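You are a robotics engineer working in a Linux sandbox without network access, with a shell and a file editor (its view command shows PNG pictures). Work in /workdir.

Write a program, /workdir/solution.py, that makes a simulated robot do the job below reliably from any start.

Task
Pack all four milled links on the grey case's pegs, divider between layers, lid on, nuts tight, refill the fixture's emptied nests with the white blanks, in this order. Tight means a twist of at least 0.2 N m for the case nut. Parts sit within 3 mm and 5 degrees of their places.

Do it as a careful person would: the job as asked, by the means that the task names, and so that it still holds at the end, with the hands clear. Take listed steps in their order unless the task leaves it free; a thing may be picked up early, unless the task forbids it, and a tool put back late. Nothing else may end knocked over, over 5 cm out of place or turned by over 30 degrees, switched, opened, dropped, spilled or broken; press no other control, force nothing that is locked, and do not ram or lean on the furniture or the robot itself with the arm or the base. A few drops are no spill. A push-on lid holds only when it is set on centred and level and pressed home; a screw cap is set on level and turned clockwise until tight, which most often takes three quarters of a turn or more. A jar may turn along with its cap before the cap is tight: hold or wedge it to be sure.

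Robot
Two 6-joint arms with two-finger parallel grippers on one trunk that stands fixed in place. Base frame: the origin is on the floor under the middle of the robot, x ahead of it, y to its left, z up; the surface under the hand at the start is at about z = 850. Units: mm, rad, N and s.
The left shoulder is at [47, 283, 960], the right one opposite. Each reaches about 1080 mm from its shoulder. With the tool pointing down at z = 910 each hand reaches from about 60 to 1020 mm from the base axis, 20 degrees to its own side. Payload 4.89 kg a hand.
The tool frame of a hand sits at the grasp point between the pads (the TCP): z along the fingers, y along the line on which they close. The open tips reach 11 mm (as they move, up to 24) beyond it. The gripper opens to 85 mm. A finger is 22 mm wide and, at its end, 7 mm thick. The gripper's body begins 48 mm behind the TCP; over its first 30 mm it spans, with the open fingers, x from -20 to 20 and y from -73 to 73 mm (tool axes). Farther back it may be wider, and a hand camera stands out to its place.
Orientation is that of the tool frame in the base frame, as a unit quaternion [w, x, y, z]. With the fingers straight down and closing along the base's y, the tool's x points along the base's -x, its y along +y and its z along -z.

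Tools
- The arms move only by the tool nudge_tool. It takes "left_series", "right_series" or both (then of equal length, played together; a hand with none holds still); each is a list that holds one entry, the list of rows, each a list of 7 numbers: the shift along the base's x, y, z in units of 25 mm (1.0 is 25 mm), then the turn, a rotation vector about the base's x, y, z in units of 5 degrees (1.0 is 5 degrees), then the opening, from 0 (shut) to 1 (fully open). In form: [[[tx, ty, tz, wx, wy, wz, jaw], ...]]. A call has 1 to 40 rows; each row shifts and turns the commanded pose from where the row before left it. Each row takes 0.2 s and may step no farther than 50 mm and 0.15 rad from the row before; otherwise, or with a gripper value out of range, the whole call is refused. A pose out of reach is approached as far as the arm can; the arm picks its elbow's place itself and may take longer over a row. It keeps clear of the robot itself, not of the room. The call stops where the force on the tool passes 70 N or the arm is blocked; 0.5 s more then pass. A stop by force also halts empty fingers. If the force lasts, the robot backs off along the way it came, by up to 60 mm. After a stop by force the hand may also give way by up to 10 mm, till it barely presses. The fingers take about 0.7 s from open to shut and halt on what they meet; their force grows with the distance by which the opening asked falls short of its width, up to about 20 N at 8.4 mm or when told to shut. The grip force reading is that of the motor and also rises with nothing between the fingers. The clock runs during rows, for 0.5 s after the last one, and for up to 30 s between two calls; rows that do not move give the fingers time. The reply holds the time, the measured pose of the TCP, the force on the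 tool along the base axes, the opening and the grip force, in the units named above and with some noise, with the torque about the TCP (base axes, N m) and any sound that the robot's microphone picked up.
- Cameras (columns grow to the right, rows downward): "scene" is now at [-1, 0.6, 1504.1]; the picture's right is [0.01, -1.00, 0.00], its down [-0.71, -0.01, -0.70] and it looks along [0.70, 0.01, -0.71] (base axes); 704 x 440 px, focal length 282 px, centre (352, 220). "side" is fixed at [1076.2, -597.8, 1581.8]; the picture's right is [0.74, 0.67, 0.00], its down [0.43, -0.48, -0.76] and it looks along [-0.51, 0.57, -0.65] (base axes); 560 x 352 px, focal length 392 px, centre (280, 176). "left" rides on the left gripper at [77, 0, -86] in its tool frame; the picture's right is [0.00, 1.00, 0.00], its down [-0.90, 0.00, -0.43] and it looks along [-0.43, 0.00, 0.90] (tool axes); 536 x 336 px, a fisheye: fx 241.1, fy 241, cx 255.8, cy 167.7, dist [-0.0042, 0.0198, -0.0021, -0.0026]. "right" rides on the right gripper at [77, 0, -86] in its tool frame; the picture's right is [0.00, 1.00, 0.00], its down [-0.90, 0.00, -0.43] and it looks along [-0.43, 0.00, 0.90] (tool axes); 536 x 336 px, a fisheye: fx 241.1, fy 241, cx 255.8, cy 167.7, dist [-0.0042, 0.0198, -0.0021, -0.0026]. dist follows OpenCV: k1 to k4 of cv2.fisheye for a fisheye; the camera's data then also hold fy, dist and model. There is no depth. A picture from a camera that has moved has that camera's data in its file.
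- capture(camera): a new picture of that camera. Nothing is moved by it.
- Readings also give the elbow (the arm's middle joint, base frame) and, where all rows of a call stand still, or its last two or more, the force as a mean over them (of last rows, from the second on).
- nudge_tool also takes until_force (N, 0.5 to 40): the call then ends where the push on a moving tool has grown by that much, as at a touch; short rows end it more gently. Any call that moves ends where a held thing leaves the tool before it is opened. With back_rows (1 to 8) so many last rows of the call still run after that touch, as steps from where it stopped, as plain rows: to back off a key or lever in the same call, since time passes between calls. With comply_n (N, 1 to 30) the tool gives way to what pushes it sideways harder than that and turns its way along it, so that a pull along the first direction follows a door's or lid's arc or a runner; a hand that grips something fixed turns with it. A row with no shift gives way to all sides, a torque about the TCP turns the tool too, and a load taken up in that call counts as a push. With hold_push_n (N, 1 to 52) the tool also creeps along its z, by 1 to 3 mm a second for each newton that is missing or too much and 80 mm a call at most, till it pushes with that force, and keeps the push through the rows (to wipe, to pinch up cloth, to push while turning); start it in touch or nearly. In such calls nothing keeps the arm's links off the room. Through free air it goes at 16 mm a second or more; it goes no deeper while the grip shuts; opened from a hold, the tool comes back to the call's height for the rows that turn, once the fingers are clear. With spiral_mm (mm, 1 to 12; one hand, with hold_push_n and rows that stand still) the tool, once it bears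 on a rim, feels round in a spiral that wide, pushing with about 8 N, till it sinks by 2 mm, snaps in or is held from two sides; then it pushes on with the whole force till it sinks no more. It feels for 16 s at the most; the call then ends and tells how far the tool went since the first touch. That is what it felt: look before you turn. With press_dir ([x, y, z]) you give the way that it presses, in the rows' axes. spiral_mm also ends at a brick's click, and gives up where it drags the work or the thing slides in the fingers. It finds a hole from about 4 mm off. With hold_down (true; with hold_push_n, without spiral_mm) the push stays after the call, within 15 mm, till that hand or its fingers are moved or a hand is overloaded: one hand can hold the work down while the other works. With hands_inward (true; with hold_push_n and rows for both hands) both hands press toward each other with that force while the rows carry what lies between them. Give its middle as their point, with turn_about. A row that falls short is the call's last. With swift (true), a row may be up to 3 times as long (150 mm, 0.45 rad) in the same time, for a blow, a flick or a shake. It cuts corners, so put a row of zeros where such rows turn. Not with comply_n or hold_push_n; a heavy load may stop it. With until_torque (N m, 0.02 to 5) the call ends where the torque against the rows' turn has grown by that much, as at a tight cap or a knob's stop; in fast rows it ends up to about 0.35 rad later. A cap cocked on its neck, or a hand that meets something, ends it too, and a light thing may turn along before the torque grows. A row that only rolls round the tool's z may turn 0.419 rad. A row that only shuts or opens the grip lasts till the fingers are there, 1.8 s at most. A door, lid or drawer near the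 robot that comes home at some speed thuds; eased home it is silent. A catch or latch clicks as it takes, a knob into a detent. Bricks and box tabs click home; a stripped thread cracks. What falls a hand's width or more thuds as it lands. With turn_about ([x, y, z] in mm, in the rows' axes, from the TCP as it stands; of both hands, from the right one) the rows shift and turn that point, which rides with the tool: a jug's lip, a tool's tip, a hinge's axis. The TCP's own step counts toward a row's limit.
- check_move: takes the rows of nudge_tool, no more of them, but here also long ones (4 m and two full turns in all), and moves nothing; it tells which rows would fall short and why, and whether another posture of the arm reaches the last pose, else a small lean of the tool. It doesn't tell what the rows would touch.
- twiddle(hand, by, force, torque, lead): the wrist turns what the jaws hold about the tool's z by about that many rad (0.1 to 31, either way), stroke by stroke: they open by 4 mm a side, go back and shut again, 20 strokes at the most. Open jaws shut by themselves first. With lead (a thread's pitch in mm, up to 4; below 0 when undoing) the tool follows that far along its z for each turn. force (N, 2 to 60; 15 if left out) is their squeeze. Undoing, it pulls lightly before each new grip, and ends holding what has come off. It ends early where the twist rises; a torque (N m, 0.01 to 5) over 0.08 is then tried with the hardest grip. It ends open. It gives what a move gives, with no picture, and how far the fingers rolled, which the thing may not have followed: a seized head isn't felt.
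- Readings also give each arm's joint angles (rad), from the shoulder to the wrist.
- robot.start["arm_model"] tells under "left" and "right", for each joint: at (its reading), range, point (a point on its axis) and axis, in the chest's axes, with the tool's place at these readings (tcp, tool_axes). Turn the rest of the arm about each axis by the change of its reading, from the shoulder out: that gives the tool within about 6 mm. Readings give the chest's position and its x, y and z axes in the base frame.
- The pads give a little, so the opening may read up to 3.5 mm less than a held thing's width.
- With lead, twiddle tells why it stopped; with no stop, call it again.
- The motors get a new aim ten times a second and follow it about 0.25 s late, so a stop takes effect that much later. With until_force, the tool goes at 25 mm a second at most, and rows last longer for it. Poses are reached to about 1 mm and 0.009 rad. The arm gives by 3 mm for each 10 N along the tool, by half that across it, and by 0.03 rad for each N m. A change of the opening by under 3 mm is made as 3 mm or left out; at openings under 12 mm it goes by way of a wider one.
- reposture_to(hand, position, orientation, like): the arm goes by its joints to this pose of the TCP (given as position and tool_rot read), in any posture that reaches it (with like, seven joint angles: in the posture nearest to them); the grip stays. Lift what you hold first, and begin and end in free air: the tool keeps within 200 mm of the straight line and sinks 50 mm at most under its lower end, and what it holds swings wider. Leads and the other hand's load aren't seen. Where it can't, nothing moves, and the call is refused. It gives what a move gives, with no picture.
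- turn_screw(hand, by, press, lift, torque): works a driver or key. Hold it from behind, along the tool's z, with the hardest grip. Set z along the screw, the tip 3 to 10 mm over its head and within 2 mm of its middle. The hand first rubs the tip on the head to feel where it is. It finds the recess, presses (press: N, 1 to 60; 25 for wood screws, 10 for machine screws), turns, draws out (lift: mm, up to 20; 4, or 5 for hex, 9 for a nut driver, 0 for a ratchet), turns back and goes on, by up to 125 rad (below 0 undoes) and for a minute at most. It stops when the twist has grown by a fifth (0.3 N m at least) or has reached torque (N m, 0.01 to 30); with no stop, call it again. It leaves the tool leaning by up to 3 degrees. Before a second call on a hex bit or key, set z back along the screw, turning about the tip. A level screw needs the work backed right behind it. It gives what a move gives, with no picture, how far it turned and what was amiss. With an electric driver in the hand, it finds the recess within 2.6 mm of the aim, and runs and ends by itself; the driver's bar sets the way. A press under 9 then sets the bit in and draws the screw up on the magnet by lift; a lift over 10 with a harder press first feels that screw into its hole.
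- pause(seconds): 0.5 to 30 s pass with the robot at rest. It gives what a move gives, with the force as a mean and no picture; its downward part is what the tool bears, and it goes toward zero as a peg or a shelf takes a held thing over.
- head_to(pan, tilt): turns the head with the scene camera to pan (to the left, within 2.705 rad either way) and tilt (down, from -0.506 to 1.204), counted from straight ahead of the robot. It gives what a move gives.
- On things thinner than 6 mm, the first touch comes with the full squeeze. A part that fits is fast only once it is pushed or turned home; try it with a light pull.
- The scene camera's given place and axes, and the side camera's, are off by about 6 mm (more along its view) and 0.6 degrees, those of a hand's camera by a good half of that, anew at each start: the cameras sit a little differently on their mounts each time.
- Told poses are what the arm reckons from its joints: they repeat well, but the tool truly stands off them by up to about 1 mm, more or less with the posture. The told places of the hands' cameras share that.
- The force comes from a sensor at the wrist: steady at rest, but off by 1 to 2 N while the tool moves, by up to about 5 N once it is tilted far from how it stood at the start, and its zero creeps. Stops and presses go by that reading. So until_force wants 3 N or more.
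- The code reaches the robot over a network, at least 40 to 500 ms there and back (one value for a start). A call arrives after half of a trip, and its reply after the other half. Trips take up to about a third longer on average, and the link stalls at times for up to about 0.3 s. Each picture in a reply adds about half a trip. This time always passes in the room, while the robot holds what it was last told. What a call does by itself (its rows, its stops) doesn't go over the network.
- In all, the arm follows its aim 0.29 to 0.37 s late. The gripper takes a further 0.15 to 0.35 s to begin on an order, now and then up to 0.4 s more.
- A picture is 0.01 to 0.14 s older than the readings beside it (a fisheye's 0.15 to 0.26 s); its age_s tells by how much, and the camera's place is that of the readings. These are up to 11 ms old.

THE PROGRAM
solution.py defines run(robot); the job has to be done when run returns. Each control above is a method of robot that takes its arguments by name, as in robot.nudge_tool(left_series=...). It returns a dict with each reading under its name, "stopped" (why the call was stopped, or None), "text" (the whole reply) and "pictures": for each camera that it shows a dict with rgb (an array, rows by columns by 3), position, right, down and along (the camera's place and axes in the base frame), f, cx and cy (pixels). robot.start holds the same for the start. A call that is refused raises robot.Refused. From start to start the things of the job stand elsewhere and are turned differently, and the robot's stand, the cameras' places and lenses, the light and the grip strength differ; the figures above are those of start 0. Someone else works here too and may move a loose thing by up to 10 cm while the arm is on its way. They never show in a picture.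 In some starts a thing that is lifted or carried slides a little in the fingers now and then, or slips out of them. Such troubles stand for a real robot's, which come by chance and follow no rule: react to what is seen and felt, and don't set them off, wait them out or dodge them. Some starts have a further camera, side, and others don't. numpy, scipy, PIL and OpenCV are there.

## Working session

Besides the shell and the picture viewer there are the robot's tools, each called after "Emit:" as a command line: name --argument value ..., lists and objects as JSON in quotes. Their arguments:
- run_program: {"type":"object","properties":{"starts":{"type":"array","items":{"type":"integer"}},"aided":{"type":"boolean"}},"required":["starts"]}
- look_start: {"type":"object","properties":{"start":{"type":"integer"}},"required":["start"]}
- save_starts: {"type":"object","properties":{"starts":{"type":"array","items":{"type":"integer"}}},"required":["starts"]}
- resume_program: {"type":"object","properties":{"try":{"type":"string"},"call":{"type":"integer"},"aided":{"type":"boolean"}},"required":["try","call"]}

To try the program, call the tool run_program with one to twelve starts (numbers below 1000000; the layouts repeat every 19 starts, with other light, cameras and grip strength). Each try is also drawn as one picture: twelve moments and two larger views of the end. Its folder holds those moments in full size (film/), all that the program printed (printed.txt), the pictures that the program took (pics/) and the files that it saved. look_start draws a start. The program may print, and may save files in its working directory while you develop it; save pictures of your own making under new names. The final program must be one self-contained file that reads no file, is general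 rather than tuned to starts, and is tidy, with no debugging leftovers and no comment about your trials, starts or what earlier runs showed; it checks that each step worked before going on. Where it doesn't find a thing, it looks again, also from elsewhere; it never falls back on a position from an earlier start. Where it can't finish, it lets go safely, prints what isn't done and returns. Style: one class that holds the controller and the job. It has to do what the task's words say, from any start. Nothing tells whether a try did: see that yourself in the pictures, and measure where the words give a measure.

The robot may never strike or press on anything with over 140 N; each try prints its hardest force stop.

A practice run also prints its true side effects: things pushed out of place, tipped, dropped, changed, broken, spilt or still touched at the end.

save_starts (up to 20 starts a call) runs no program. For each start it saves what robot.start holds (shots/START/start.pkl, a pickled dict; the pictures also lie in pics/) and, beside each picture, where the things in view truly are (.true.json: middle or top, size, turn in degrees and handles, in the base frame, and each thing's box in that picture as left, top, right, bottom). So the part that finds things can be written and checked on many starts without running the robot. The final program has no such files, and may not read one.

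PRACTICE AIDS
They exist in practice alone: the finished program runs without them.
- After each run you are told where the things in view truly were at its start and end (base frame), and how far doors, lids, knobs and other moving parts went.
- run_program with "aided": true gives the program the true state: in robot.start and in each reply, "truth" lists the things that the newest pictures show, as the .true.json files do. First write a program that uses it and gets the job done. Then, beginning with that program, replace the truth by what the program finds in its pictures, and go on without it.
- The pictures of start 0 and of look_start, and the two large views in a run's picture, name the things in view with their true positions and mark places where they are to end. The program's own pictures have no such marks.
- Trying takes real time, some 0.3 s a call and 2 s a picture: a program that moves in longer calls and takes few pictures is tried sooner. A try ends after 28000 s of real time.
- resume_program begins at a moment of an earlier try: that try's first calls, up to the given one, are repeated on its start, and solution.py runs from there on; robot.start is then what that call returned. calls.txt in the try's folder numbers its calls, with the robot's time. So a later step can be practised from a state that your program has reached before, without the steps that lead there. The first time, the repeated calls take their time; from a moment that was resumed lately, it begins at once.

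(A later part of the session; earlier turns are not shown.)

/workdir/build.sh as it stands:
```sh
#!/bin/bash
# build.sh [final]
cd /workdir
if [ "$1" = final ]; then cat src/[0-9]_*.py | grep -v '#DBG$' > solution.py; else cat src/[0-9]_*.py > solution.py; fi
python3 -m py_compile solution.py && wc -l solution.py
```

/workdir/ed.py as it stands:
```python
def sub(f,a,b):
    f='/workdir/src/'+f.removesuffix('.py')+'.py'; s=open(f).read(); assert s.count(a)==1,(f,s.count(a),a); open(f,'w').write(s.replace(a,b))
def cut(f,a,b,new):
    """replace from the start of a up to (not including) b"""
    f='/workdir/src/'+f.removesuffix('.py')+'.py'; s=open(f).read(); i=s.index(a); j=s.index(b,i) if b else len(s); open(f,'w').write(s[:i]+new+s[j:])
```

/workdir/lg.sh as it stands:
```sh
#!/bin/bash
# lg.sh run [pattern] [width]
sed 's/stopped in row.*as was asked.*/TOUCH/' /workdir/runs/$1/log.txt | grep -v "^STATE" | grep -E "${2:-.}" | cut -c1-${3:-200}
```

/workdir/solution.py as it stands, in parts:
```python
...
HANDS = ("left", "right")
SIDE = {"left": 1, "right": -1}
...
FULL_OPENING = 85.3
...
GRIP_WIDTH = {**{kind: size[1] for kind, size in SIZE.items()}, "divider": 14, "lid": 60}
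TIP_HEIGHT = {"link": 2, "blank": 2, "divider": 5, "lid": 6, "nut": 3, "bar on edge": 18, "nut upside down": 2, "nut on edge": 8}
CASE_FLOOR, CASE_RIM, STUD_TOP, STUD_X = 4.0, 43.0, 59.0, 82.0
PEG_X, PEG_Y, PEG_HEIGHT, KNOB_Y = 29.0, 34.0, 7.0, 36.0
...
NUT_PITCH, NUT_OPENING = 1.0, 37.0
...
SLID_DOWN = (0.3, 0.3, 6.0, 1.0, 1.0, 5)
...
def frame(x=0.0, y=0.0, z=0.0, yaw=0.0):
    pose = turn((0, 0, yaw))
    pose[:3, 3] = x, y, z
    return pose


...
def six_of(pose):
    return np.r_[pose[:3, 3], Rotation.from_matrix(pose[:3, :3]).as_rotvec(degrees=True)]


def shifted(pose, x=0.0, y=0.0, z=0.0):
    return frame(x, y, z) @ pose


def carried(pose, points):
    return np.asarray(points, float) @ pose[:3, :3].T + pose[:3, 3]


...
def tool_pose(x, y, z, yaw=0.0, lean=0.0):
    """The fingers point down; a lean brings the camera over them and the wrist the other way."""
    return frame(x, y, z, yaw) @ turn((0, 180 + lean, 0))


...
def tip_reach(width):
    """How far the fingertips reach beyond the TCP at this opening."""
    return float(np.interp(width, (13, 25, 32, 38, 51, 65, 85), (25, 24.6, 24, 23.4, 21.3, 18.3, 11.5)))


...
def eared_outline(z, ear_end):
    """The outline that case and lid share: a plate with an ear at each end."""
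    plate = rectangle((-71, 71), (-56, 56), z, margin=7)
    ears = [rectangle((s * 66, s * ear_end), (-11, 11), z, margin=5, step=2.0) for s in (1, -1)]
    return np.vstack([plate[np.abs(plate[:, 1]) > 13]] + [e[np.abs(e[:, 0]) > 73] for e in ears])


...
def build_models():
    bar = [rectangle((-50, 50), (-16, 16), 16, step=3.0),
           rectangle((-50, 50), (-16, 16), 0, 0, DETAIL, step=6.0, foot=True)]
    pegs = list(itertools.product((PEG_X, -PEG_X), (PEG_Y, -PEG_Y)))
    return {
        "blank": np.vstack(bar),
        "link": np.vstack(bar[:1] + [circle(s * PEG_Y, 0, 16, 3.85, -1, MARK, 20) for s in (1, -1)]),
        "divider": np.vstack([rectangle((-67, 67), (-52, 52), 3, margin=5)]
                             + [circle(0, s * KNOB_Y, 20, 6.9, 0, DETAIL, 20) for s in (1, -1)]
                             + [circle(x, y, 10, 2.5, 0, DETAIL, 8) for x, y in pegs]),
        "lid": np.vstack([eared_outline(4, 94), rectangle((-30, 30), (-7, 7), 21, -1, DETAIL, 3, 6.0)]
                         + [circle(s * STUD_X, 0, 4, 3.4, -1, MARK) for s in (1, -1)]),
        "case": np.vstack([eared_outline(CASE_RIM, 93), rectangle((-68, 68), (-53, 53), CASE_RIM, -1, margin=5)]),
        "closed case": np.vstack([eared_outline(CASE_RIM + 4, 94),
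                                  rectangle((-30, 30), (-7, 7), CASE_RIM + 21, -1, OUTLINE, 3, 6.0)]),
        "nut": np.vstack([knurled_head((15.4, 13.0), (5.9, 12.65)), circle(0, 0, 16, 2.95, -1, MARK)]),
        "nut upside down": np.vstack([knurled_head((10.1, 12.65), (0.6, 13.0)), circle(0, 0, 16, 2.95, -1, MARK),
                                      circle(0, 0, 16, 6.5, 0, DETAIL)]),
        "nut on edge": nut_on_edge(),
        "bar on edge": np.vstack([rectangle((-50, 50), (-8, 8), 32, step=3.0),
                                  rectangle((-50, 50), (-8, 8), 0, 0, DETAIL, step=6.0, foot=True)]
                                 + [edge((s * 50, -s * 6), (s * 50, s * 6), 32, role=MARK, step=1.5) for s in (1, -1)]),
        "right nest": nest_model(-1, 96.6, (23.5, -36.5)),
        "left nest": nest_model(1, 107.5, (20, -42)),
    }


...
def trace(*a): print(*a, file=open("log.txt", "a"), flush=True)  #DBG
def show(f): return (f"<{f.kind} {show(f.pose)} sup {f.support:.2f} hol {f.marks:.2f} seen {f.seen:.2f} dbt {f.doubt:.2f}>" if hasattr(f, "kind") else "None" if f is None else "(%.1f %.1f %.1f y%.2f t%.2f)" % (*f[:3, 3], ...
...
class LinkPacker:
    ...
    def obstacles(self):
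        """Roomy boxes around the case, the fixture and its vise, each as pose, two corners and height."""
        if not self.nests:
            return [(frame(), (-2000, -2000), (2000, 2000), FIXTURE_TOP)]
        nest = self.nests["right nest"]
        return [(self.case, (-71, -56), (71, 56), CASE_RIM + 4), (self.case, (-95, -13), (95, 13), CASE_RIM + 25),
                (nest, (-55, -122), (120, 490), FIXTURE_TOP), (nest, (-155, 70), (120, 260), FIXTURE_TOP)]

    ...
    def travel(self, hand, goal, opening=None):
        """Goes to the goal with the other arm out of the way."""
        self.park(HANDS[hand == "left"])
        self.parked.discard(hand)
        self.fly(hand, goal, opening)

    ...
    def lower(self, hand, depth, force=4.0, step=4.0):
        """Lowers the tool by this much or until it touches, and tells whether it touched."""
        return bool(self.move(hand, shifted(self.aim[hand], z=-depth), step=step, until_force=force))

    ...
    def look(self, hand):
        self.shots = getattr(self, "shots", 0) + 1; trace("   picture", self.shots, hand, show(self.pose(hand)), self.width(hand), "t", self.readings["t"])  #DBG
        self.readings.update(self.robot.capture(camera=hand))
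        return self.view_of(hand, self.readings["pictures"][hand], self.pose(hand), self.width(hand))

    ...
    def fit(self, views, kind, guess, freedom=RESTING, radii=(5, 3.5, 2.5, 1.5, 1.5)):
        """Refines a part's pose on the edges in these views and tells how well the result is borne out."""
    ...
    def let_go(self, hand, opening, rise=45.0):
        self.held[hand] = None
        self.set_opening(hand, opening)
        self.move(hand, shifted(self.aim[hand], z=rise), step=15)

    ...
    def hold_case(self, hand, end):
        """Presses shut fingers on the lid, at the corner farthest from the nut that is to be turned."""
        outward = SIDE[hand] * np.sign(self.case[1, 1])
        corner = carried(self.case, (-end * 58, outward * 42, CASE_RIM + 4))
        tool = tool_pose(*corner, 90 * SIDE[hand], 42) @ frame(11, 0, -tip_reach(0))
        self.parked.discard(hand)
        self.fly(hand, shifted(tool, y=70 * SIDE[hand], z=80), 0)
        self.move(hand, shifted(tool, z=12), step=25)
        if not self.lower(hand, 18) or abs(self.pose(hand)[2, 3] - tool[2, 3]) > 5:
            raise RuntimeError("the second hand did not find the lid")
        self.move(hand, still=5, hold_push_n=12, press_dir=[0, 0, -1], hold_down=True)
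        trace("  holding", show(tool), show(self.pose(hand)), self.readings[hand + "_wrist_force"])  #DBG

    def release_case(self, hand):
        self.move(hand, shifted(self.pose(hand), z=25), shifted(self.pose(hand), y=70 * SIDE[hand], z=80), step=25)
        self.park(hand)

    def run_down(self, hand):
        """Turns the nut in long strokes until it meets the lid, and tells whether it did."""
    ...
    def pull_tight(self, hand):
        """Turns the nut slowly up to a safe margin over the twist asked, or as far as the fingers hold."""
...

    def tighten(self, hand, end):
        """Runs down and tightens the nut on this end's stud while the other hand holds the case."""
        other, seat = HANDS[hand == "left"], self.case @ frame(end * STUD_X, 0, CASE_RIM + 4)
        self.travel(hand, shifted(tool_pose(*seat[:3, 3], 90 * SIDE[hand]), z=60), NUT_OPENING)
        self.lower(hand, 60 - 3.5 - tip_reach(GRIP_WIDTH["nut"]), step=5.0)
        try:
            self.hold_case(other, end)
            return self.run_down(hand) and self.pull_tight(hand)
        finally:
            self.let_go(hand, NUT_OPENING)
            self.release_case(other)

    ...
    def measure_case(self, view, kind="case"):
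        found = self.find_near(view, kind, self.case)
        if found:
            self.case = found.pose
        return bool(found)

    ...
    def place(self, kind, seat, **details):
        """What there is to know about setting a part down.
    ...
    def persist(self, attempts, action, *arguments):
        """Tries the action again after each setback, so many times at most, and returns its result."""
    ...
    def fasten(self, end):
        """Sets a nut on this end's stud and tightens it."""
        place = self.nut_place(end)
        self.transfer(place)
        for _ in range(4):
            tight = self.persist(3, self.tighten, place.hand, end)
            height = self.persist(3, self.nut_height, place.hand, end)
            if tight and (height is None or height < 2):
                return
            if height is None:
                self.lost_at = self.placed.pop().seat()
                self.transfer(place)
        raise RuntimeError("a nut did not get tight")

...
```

```bash
cd /workdir && for r in 104 107; do echo "## $r"; ./lg.sh 025_start$r "=====|TRUE|holding|try torque|tight nut|stopped in" 120 | sed -E 's/ sup .*//'; done
```

```text
## 104
   TRUE call 1 [('case', [705.0, -75.0], 0.0)]
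===== link None 131.1 call 56
===== link None 177.1 call 77
===== divider None 219.0 call 97
===== link right nest 260.3 call 116
===== link left nest 302.6 call 136
===== lid None 350.3 call 159
   TRUE call 168 [(' lid', [497.0, -237.0], 68.0), ('case', [705.0, -75.0], 0.0)]
   TRUE call 170 [('case', [705.0, -75.0], 0.0)]
   TRUE call 175 [(' lid', [705.0, -75.0], 0.0), ('case', [705.0, -75.0], 0.0)]
===== nut None 393.4 call 179
  holding (646.9 -25.4 922.6 y90.00 t42.00) (646.8 -25.1 921.7 y90.16 t42.20) [0.4, 0.2, 11.2]
   TRUE call 207 [(' lid', [705.0, -76.0], -1.0), ('case', [705.0, -76.0], -1.0)]
   TRUE call 208 [(' lid', [705.0, -76.0], 0.0), ('case', [705.0, -76.0], -1.0)]
   TRUE call 210 [(' lid', [705.0, -76.0], 0.0), ('case', [705.0, -76.0], 0.0)]
   TRUE call 211 [(' lid', [705.0, -76.0], -1.0), ('case', [705.0, -76.0], -1.0)]
   TRUE call 213 [(' lid', [705.0, -76.0], 0.0), ('case', [705.0, -76.0], 0.0)]
   TRUE call 217 [(' lid', [705.0, -76.0], 0.0), ('case', [705.0, -76.0], -1.0)]
   TRUE call 218 [(' lid', [705.0, -76.0], 0.0), ('case', [705.0, -76.0], 0.0)]
   TRUE call 221 [(' lid', [705.0, -76.0], -1.0), ('case', [705.0, -76.0], -1.0)]
   roll 250 -41.5 25.3 30.4 -0.25 stopped in row 11  [(905.0, -117.0)]
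  try torque 0.34
   roll 48 40.0 25.6 30.7 -0.14 stopped in row 4 ( [(905.0, -118.0)]
  tight nut <nut (786.3 -77.8 895.9 y-0.71 t0.95)
===== nut None 540.6 call 233
   TRUE call 235 [(' lid', [705.0, -76.0], -1.0)]
   TRUE call 236 [(' lid', [705.0, -76.0], -1.0), ('case', [705.0, -76.0], -1.0)]
   TRUE call 255 [(' lid', [706.0, -77.0], 0.0), ('case', [706.0, -76.0], 0.0)]
  holding (764.3 -126.3 924.2 y-90.00 t42.00) (764.8 -126.9 921.8 y-89.82 t42.46) [-5.5, 1.9, 12.3]
   TRUE call 267 [(' lid', [706.0, -77.0], 0.0), ('case', [706.0, -77.0], 0.0)]
   roll 250 -41.9 25.6 31.1 -0.02 stopped in row 11  [(905.0, 116.0)]
  try torque 0.34
   roll 48 17.5 25.3 30.6 -0.09 stopped in row 21  [(905.0, 95.0)]
  tight nut <nut (624.5 -76.2 897.4 y0.01 t0.56)
===== blank None 701.1 call 292
===== blank None 748.0 call 314
   TRUE call 324 [(' lid', [706.0, -77.0], 0.0)]
## 107
   TRUE call 1 [('case', [705.0, -75.0], 0.0)]
===== link None 124.2 call 55
===== link None 169.0 call 76
===== divider None 210.5 call 97
===== link right nest 255.5 call 118
===== link left nest 287.9 call 136
===== lid None 329.8 call 156
   TRUE call 170 [(' lid', [504.0, -253.0], 90.0), ('case', [705.0, -75.0], 0.0)]
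   TRUE call 171 [(' lid', [504.0, -254.0], 90.0), ('case', [705.0, -75.0], 0.0)]
   TRUE call 172 [('case', [705.0, -75.0], 0.0)]
   TRUE call 179 [(' lid', [705.0, -75.0], 0.0), ('case', [705.0, -75.0], 0.0)]
===== nut None 383.2 call 183
  holding (647.2 -24.8 922.0 y90.00 t42.00) (647.9 -25.0 921.8 y89.89 t42.13) [-0.3, -2.0, 10.6]
   roll 250 -48.4 25.2 37.7 -0.2 stopped in row 11  [(905.0, 25.0)]
  try torque 0.34
   roll 48 33.4 25.2 38.0 -0.25 stopped in row 9 ( [(905.0, 19.0)]
  tight nut <nut (787.6 -76.2 895.9 y-0.45 t0.44)
===== nut None 527.4 call 237
   TRUE call 239 [(' lid', [705.0, -75.0], 0.0)]
   TRUE call 240 [(' lid', [705.0, -75.0], 0.0), ('case', [705.0, -75.0], 0.0)]
   TRUE call 257 [(' lid', [706.0, -75.0], 0.0), ('case', [705.0, -75.0], 0.0)]
  holding (763.6 -126.4 923.3 y-90.00 t42.00) (764.2 -126.1 921.3 y-89.98 t42.43) [1.9, 0.4, 11.2]
   TRUE call 270 [(' lid', [706.0, -75.0], 0.0), ('case', [706.0, -75.0], 0.0)]
   TRUE call 280 [(' lid', [706.0, -76.0], 0.0), ('case', [706.0, -76.0], 0.0)]
   TRUE call 282 [(' lid', [706.0, -75.0], 0.0), ('case', [706.0, -75.0], 0.0)]
   TRUE call 283 [(' lid', [706.0, -75.0], -1.0), ('case', [706.0, -76.0], 0.0)]
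   TRUE call 284 [(' lid', [706.0, -76.0], -1.0), ('case', [706.0, -76.0], 0.0)]
   TRUE call 285 [(' lid', [706.0, -76.0], -1.0), ('case', [706.0, -76.0], -1.0)]
   TRUE call 286 [(' lid', [706.0, -76.0], -1.0), ('case', [706.0, -76.0], 0.0)]
   roll 250 -50.3 25.2 37.4 -0.15 stopped in row 11  [(905.0, 114.0)]
  try torque 0.34
   TRUE call 289 [(' lid', [706.0, -76.0], -1.0), ('case', [706.0, -76.0], -1.0)]
   roll 48 30.4 25.2 37.6 -0.24 stopped in row 12  [(905.0, 106.0)]
  tight nut <nut (624.0 -74.4 896.7 y-0.56 t0.34)
===== blank None 676.8 call 295
===== blank None 714.9 call 314
   TRUE call 324 [(' lid', [706.0, -76.0], -1.0)]
```

```bash
cd /workdir && ls runs/024_start104 runs/024_start104/film
```

```text
runs/024_start104:
calls.txt
film
film.png
log.txt
pics
printed.txt
solution.py
state1.pkl
state10.pkl
state11.pkl
state2.pkl
state3.pkl
state4.pkl
state5.pkl
state6.pkl
state7.pkl
state8.pkl
state9.pkl

runs/024_start104/film:
00_0s.png
01_25s.png
02_60s.png
03_85s.png
04_141s.png
05_179s.png
06_256s.png
07_326s.png
08_455s.png
09_569s.png
10_746s.png
11_812s.png
```

View /workdir/runs/024_start104/film.png

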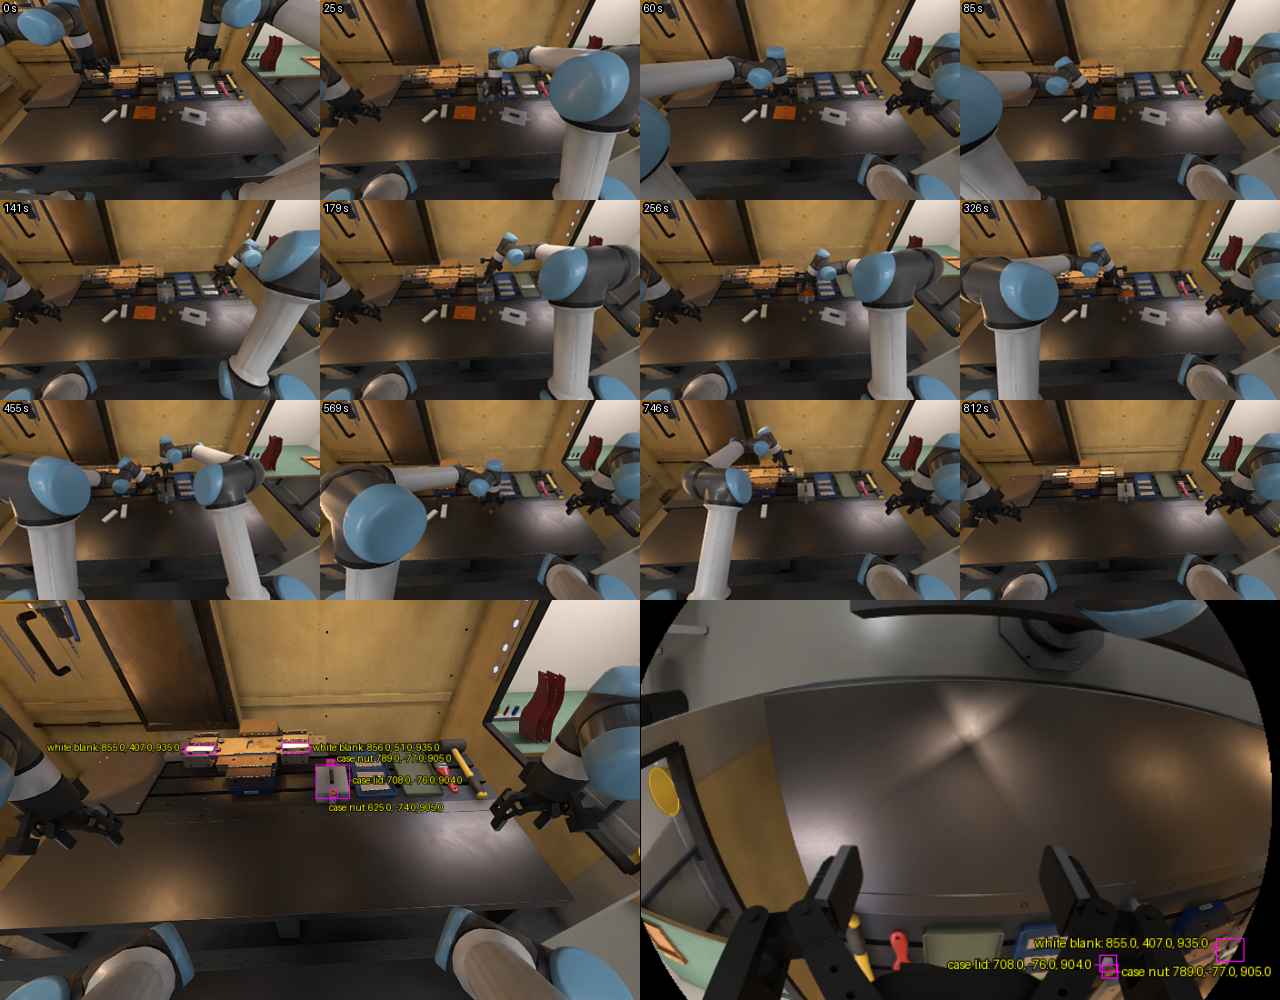

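```bash
cd /workdir && for r in runs/024_* runs/025_*; do echo "## $r"; grep -E "near <c|placed <nut|tight nut" $r/log.txt | tail -12 | sed -E 's/near <closed case/CC/; s/near <case/C/; s/placed <nut/PN/; s/tight nut <nut/TN/; s/ sup .*dbt [0-9.]+>//; s/ t[0-9.]+\)/)/; s/\[([^ ]* *[^ ]+ +[^ ]+ +[^ ]+).*/[\1]/' | tr -s ' ' | tr '\n' ' ' ; echo; done
```

```text
## runs/024_start100
 C (706.0 -124.4 850.0 y-0.06)  CC (705.9 -125.2 850.5 y-0.04)  CC (706.0 -125.4 850.0 y0.06)  CC (705.7 -125.3 850.0 y-0.17)  PN (788.0 -125.4 902.6 y-0.17) [ 0.26 0.13 0.03]  CC (706.4 -125.6 850.2 y-0.33)  TN (788.1 -126.0 896.3 y-0.34) [-0.26 0.09 -0.96 -0.74]  CC (705.2 -124.8 850.8 y-0.14)  CC (705.6 -125.5 851.1 y0.08)  PN (623.3 -124.7 903.6 y0.08) [-0.3 0.93 0.03 0.]  CC (705.5 -125.5 850.9 y0.34)  TN (623.3 -125.9 898.6 y0.34) [-0.26 0.19 0.69 -0.09] 
## runs/024_start101
 C (754.1 25.5 848.8 y-0.02)  CC (755.0 25.3 849.1 y-0.19)  CC (754.9 24.9 850.5 y-0.15)  CC (755.4 24.6 851.0 y-0.12)  PN (837.0 24.9 903.4 y-0.12) [-0.34 0.44 -0.13 0.01]  CC (756.2 24.5 850.9 y-0.20)  TN (837.7 24.4 896.9 y-0.20) [-0.46 0.08 -0.96 -0.15]  CC (755.9 24.8 850.5 y-0.30)  CC (756.5 24.7 850.6 y-0.39)  PN (673.5 25.4 903.0 y-0.39) [-1.03 0.09 -0.15 0.]  CC (757.5 25.2 850.7 y-0.60)  TN (674.9 26.1 897.0 y-0.60) [-0.57 0.15 -0.71 0.18] 
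## runs/024_start102
 C (654.6 -124.5 849.5 y0.08)  CC (655.5 -124.9 850.0 y-0.02)  CC (655.3 -125.3 849.8 y0.09)  CC (655.9 -125.1 849.9 y-0.02)  PN (737.4 -125.3 902.4 y-0.02) [-0.45 -0.15 -0.03 -0.02]  CC (656.5 -125.0 850.0 y0.08)  TN (738.0 -125.0 896.2 y0.07) [-0.51 -0.1 -0.86 -0.64]  CC (656.9 -125.2 850.3 y-0.01)  CC (657.7 -125.2 850.6 y0.21)  PN (575.1 -125.4 903.2 y0.21) [-0.68 0.19 0.03 0.01]  CC (658.0 -126.0 850.9 y0.28)  TN (575.6 -126.3 898.1 y0.28) [-0.43 0.09 0.14 -0.06] 
## runs/024_start103
 C (704.9 -124.9 850.2 y0.15)  CC (705.8 -125.7 851.1 y0.07)  CC (705.9 -125.6 850.7 y0.02)  CC (706.1 -125.8 850.6 y-0.15)  PN (787.7 -125.9 903.1 y-0.15) [-0.35 0.08 -0.05 -0.01]  CC (706.5 -125.8 850.8 y-0.30)  TN (788.0 -126.3 896.8 y-0.31) [-0.48 -0.09 -1.11 -0.45]  CC (707.4 -126.1 850.6 y-0.57)  CC (707.4 -126.6 850.8 y-0.24)  PN (624.8 -125.6 903.0 y-0.24) [-0.49 0.64 -0.19 -0.02]  CC (708.0 -126.9 850.8 y-0.17)  TN (625.6 -126.3 897.3 y-0.18) [-0.36 0.24 -0.33 -0.71] 
## runs/024_start104
 C (704.8 -75.3 849.5 y0.05)  CC (705.7 -75.5 849.5 y-0.42)  CC (705.2 -75.5 849.6 y-0.27)  CC (706.1 -75.8 849.6 y-0.29)  PN (787.5 -76.2 902.2 y-0.29) [-0.49 -0.02 -0.01 -0.01]  CC (706.5 -76.5 849.9 y-0.77)  TN (787.8 -77.6 896.2 y-0.78) [-0.62 0. -0.74 -0.5]  CC (707.5 -74.8 851.0 y-0.56)  CC (707.9 -74.9 851.4 y-0.56)  PN (624.9 -74.4 903.5 y-0.56) [-0.94 -0.31 -0.22 -0.01]  CC (709.1 -75.0 851.7 y-0.88)  TN (626.5 -73.8 897.5 y-0.87) [-0.5 -0.15 -1.19 0.7] 
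## runs/024_start105
 C (654.9 -24.7 849.4 y0.02)  CC (655.3 -25.8 849.9 y-0.09)  CC (655.2 -25.7 849.5 y0.00)  CC (654.9 -25.8 849.2 y-0.27)  PN (736.9 -26.0 901.8 y-0.27) [ 0.07 0.17 0.05]  CC (655.2 -26.2 849.4 y-0.50)  TN (737.0 -26.8 895.9 y-0.51) [-0.18 0.04 -0.6 -0.62]  CC (655.8 -26.3 849.7 y-0.81)  CC (655.4 -26.2 850.4 y-0.67)  PN (573.1 -24.4 902.8 y-0.67) [-0.36 0.87 -0.12 0.01]  CC (655.8 -26.7 850.4 y-0.44)  TN (573.6 -25.9 897.2 y-0.44) [-0.21 0.12 -0.19 0.07] 
## runs/024_start106
 C (654.9 -25.6 849.1 y-0.02)  CC (655.1 -25.6 849.8 y-0.31)  CC (655.6 -25.8 849.6 y-0.25)  CC (655.7 -26.1 849.5 y-0.47)  PN (737.6 -26.7 902.1 y-0.47) [-0.04 0.06 0. -0.]  CC (656.1 -26.4 849.7 y-0.81)  TN (737.6 -27.6 895.9 y-0.81) [-0.42 -0.05 -0.88 -0.38]  CC (655.4 -25.8 849.6 y-0.92)  CC (656.2 -25.5 850.0 y-1.03)  PN (573.6 -24.1 902.4 y-1.03) [-0.59 -0.06 -0.11 0.01]  CC (656.5 -25.1 850.0 y-1.36)  TN (574.2 -23.2 896.2 y-1.36) [-0.29 -0.05 -0.79 0.74] 
## runs/024_start107
 C (705.2 -75.1 849.4 y-0.04)  CC (706.2 -75.1 849.3 y-0.20)  CC (706.1 -75.0 849.2 y-0.17)  CC (706.3 -75.3 849.2 y-0.32)  PN (787.8 -75.8 901.8 y-0.32) [-0.53 0.05 0.02 -0.01]  CC (706.9 -75.4 849.2 y-0.32)  TN (788.5 -75.8 895.7 y-0.32) [-0.37 0.03 -0.44 -0.44]  CC (706.8 -75.1 850.1 y-0.34)  CC (707.5 -75.1 850.5 y-0.50)  PN (624.9 -75.0 903.0 y-0.50) [-0.66 -0.59 -0.04 0.01]  CC (708.6 -74.6 850.1 y-0.87)  TN (626.2 -73.5 896.2 y-0.87) [-0.36 -0.15 -0.91 0.4] 
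## runs/025_start104
 C (705.0 -75.3 849.2 y-0.00)  CC (705.0 -75.8 849.5 y-0.15)  CC (704.9 -76.1 849.7 y0.04)  CC (704.7 -76.1 849.7 y-0.18)  PN (786.5 -76.1 902.2 y-0.18) [-0.2 0.27 0.04 -0.02]  CC (704.7 -76.9 849.6 y-0.70)  TN (786.3 -77.8 895.9 y-0.71) [-0.3 0.06 -0.81 -0.73]  CC (705.7 -75.4 850.5 y-0.48)  CC (706.4 -75.7 851.0 y-0.09)  PN (623.8 -75.1 903.2 y-0.09) [-0.48 0.39 -0.1 0.01]  CC (706.8 -76.4 851.1 y0.01)  TN (624.5 -76.2 897.4 y0.01) [-0.21 0.18 -0.55 0.31] 
## runs/025_start107
 C (705.3 -74.9 849.3 y-0.03)  CC (705.4 -75.5 849.5 y-0.23)  CC (705.2 -75.4 848.9 y-0.17)  CC (705.1 -75.5 849.1 y-0.18)  PN (787.1 -76.0 901.6 y-0.18) [ 0.03 -0.22 0.09]  CC (705.7 -75.5 849.3 y-0.45)  TN (787.6 -76.2 895.9 y-0.45) [-0.11 -0.02 -0.35 -0.33]  CC (705.3 -75.3 850.2 y-0.44)  CC (705.9 -75.5 850.3 y-0.35)  PN (623.5 -74.8 902.7 y-0.35) [-0.3 0.21 -0.07 0.02]  CC (706.3 -75.3 850.4 y-0.56)  TN (624.0 -74.4 896.7 y-0.56) [-0.24 0.1 -0.62 0.15] 
```

```bash
cd /workdir && cat > e1.py <<'E'
from ed import *
cut('7_nuts', '    def tighten(self, hand, end):', None, '''    def find_nut(self, hand, end):
        """The pose of the nut on this end's stud, seen from where the hand is to turn it; None if it is not seen."""
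        self.travel(hand, tool_pose(*carried(self.case, (end * STUD_X, 0, 105)), 90 * SIDE[hand]), FULL_OPENING)
        view = self.look(hand)
        self.measure_case(view, "closed case")
        seat = self.case @ frame(end * STUD_X, 0, LID_TOP)
        found = max((self.fit([view], "nut", shifted(seat, z=z), SLID_DOWN) for z in (0, 5)), key=lambda fit: fit.support)
        trace("  tight nut", show(found), six_of(np.linalg.inv(seat) @ found.pose).round(2))  #DBG
        return found.pose if found.support > 0.55 else None

    def tighten(self, hand, end):
        """Runs down and tightens the nut on this end's stud while the other hand holds the case."""
        other, nut = HANDS[hand == "left"], self.find_nut(hand, end)
        axis = (self.case @ frame(x=end * STUD_X) if nut is None else nut)[:2, 3]
        self.travel(hand, tool_pose(*axis, self.case[2, 3] + LID_TOP + 60, 90 * SIDE[hand]), NUT_OPENING)
        self.lower(hand, 60 - 3.5 - tip_reach(GRIP_WIDTH["nut"]), step=5.0)
        try:
            self.hold_case(other, end)
            return self.run_down(hand) and self.pull_tight(hand)
        finally:
            self.let_go(hand, NUT_OPENING)
            self.release_case(other)
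''')
sub('7_nuts', 'outward * 42, CASE_RIM + 4)', 'outward * 42, LID_TOP)')
sub('7_nuts', 'hold_push_n=12', 'hold_push_n=16')
sub('1_head', 'CASE_FLOOR, CASE_RIM, STUD_TOP, STUD_X = 4.0, 43.0, 59.0, 82.0', 'CASE_FLOOR, CASE_RIM, LID_TOP, STUD_TOP, STUD_X = 4.0, 43.0, 47.0, 59.0, 82.0')
sub('1_head', 'eared_outline(CASE_RIM + 4, 94)', 'eared_outline(LID_TOP, 94)')
sub('2_arms', '(71, 56), CASE_RIM + 4)', '(71, 56), LID_TOP)')
sub('8_job', '''            height = self.persist(3, self.nut_height, place.hand, end)
            if tight and (height is None or height < 2):
                return
            if height is None:
''', '''            nut = self.persist(3, self.find_nut, place.hand, end)
            if tight and (nut is None or (nut - self.case)[2, 3] < LID_TOP + 2):
                return
            if nut is None:
''')
E
python3 e1.py && ./build.sh && grep -n "nut_height\|CASE_RIM + 4" solution.py; cat > chk.sh <<'E'
#!/bin/bash
# chk.sh RUN : short digest of the logs
for r in /workdir/runs/$1_*; do echo "## $(basename $r) $(grep -c '^   picture' $r/log.txt) pics, $(grep -c '  probe' $r/log.txt) probes; case $(grep -m1 'near <case' $r/log.txt | sed -E 's/.*case \(([^ ]+ [^ ]+).*/\1/') -> $(grep 'near <closed' $r/log.txt | tail -1 | sed -E 's/.*case \(([^ ]+ [^ ]+) [^ ]+ (y[^ ]+).*/\1 \2/'); torque $(grep 'try torque' $r/log.txt | awk '{printf $3" "}'); nuts $(grep 'tight nut' $r/log.txt | sed -E 's/.* sup ([^ ]+) .*\[ *([^ ]+) +([^ ]+) +([^ ]+) .*/\1:\4/' | tr '\n' ' ')"; grep -E "SETBACK|STOPPED|SOUND" $r/log.txt | cut -c1-170; done
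E
chmod +x chk.sh; ./chk.sh 024
```

```text
1476 solution.py
## 024_start100 59 pics, 11 probes; case 705.7 -124.6 -> 705.5 -125.5 y0.34; torque 0.34 0.34 ; nuts 0.92:-0.96 0.92:0.69 
## 024_start101 68 pics, 11 probes; case 754.3 24.8 -> 757.5 25.2 y-0.60; torque 0.34 0.34 ; nuts 0.74:-0.96 0.98:-0.71 
!!!!! SETBACK the divider slipped out of the fingers call 109 (621.1 181.7 877.7 y-90.17 t0.14)
## 024_start102 63 pics, 12 probes; case 654.2 -124.8 -> 658.0 -126.0 y0.28; torque 0.34 0.34 0.34 ; nuts 0.96:-0.86 0.96:0.14 
!!!!! SETBACK the lid slipped out of the fingers call 162 (415.0 -253.8 885.8 y-84.84 t0.04)
## 024_start103 59 pics, 13 probes; case 704.6 -125.2 -> 708.0 -126.9 y-0.17; torque 0.34 0.34 ; nuts 1.00:-1.11 0.84:-0.33 
## 024_start104 61 pics, 13 probes; case 704.5 -75.6 -> 709.1 -75.0 y-0.88; torque 0.34 0.34 ; nuts 0.90:-0.74 0.88:-1.19 
## 024_start105 59 pics, 10 probes; case 655.2 -25.0 -> 655.8 -26.7 y-0.44; torque 0.34 0.34 ; nuts 0.92:-0.6 0.88:-0.19 
## 024_start106 59 pics, 10 probes; case 655.3 -25.2 -> 656.5 -25.1 y-1.36; torque 0.34 0.34 ; nuts 0.94:-0.88 0.96:-0.79 
## 024_start107 64 pics, 13 probes; case 705.3 -75.1 -> 708.6 -74.6 y-0.87; torque 0.34 0.34 ; nuts 0.98:-0.44 0.88:-0.91 
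!!!!! SETBACK the link slipped out of the fingers call 86 (727.7 -292.2 896.0 y-88.09 t0.24)
```

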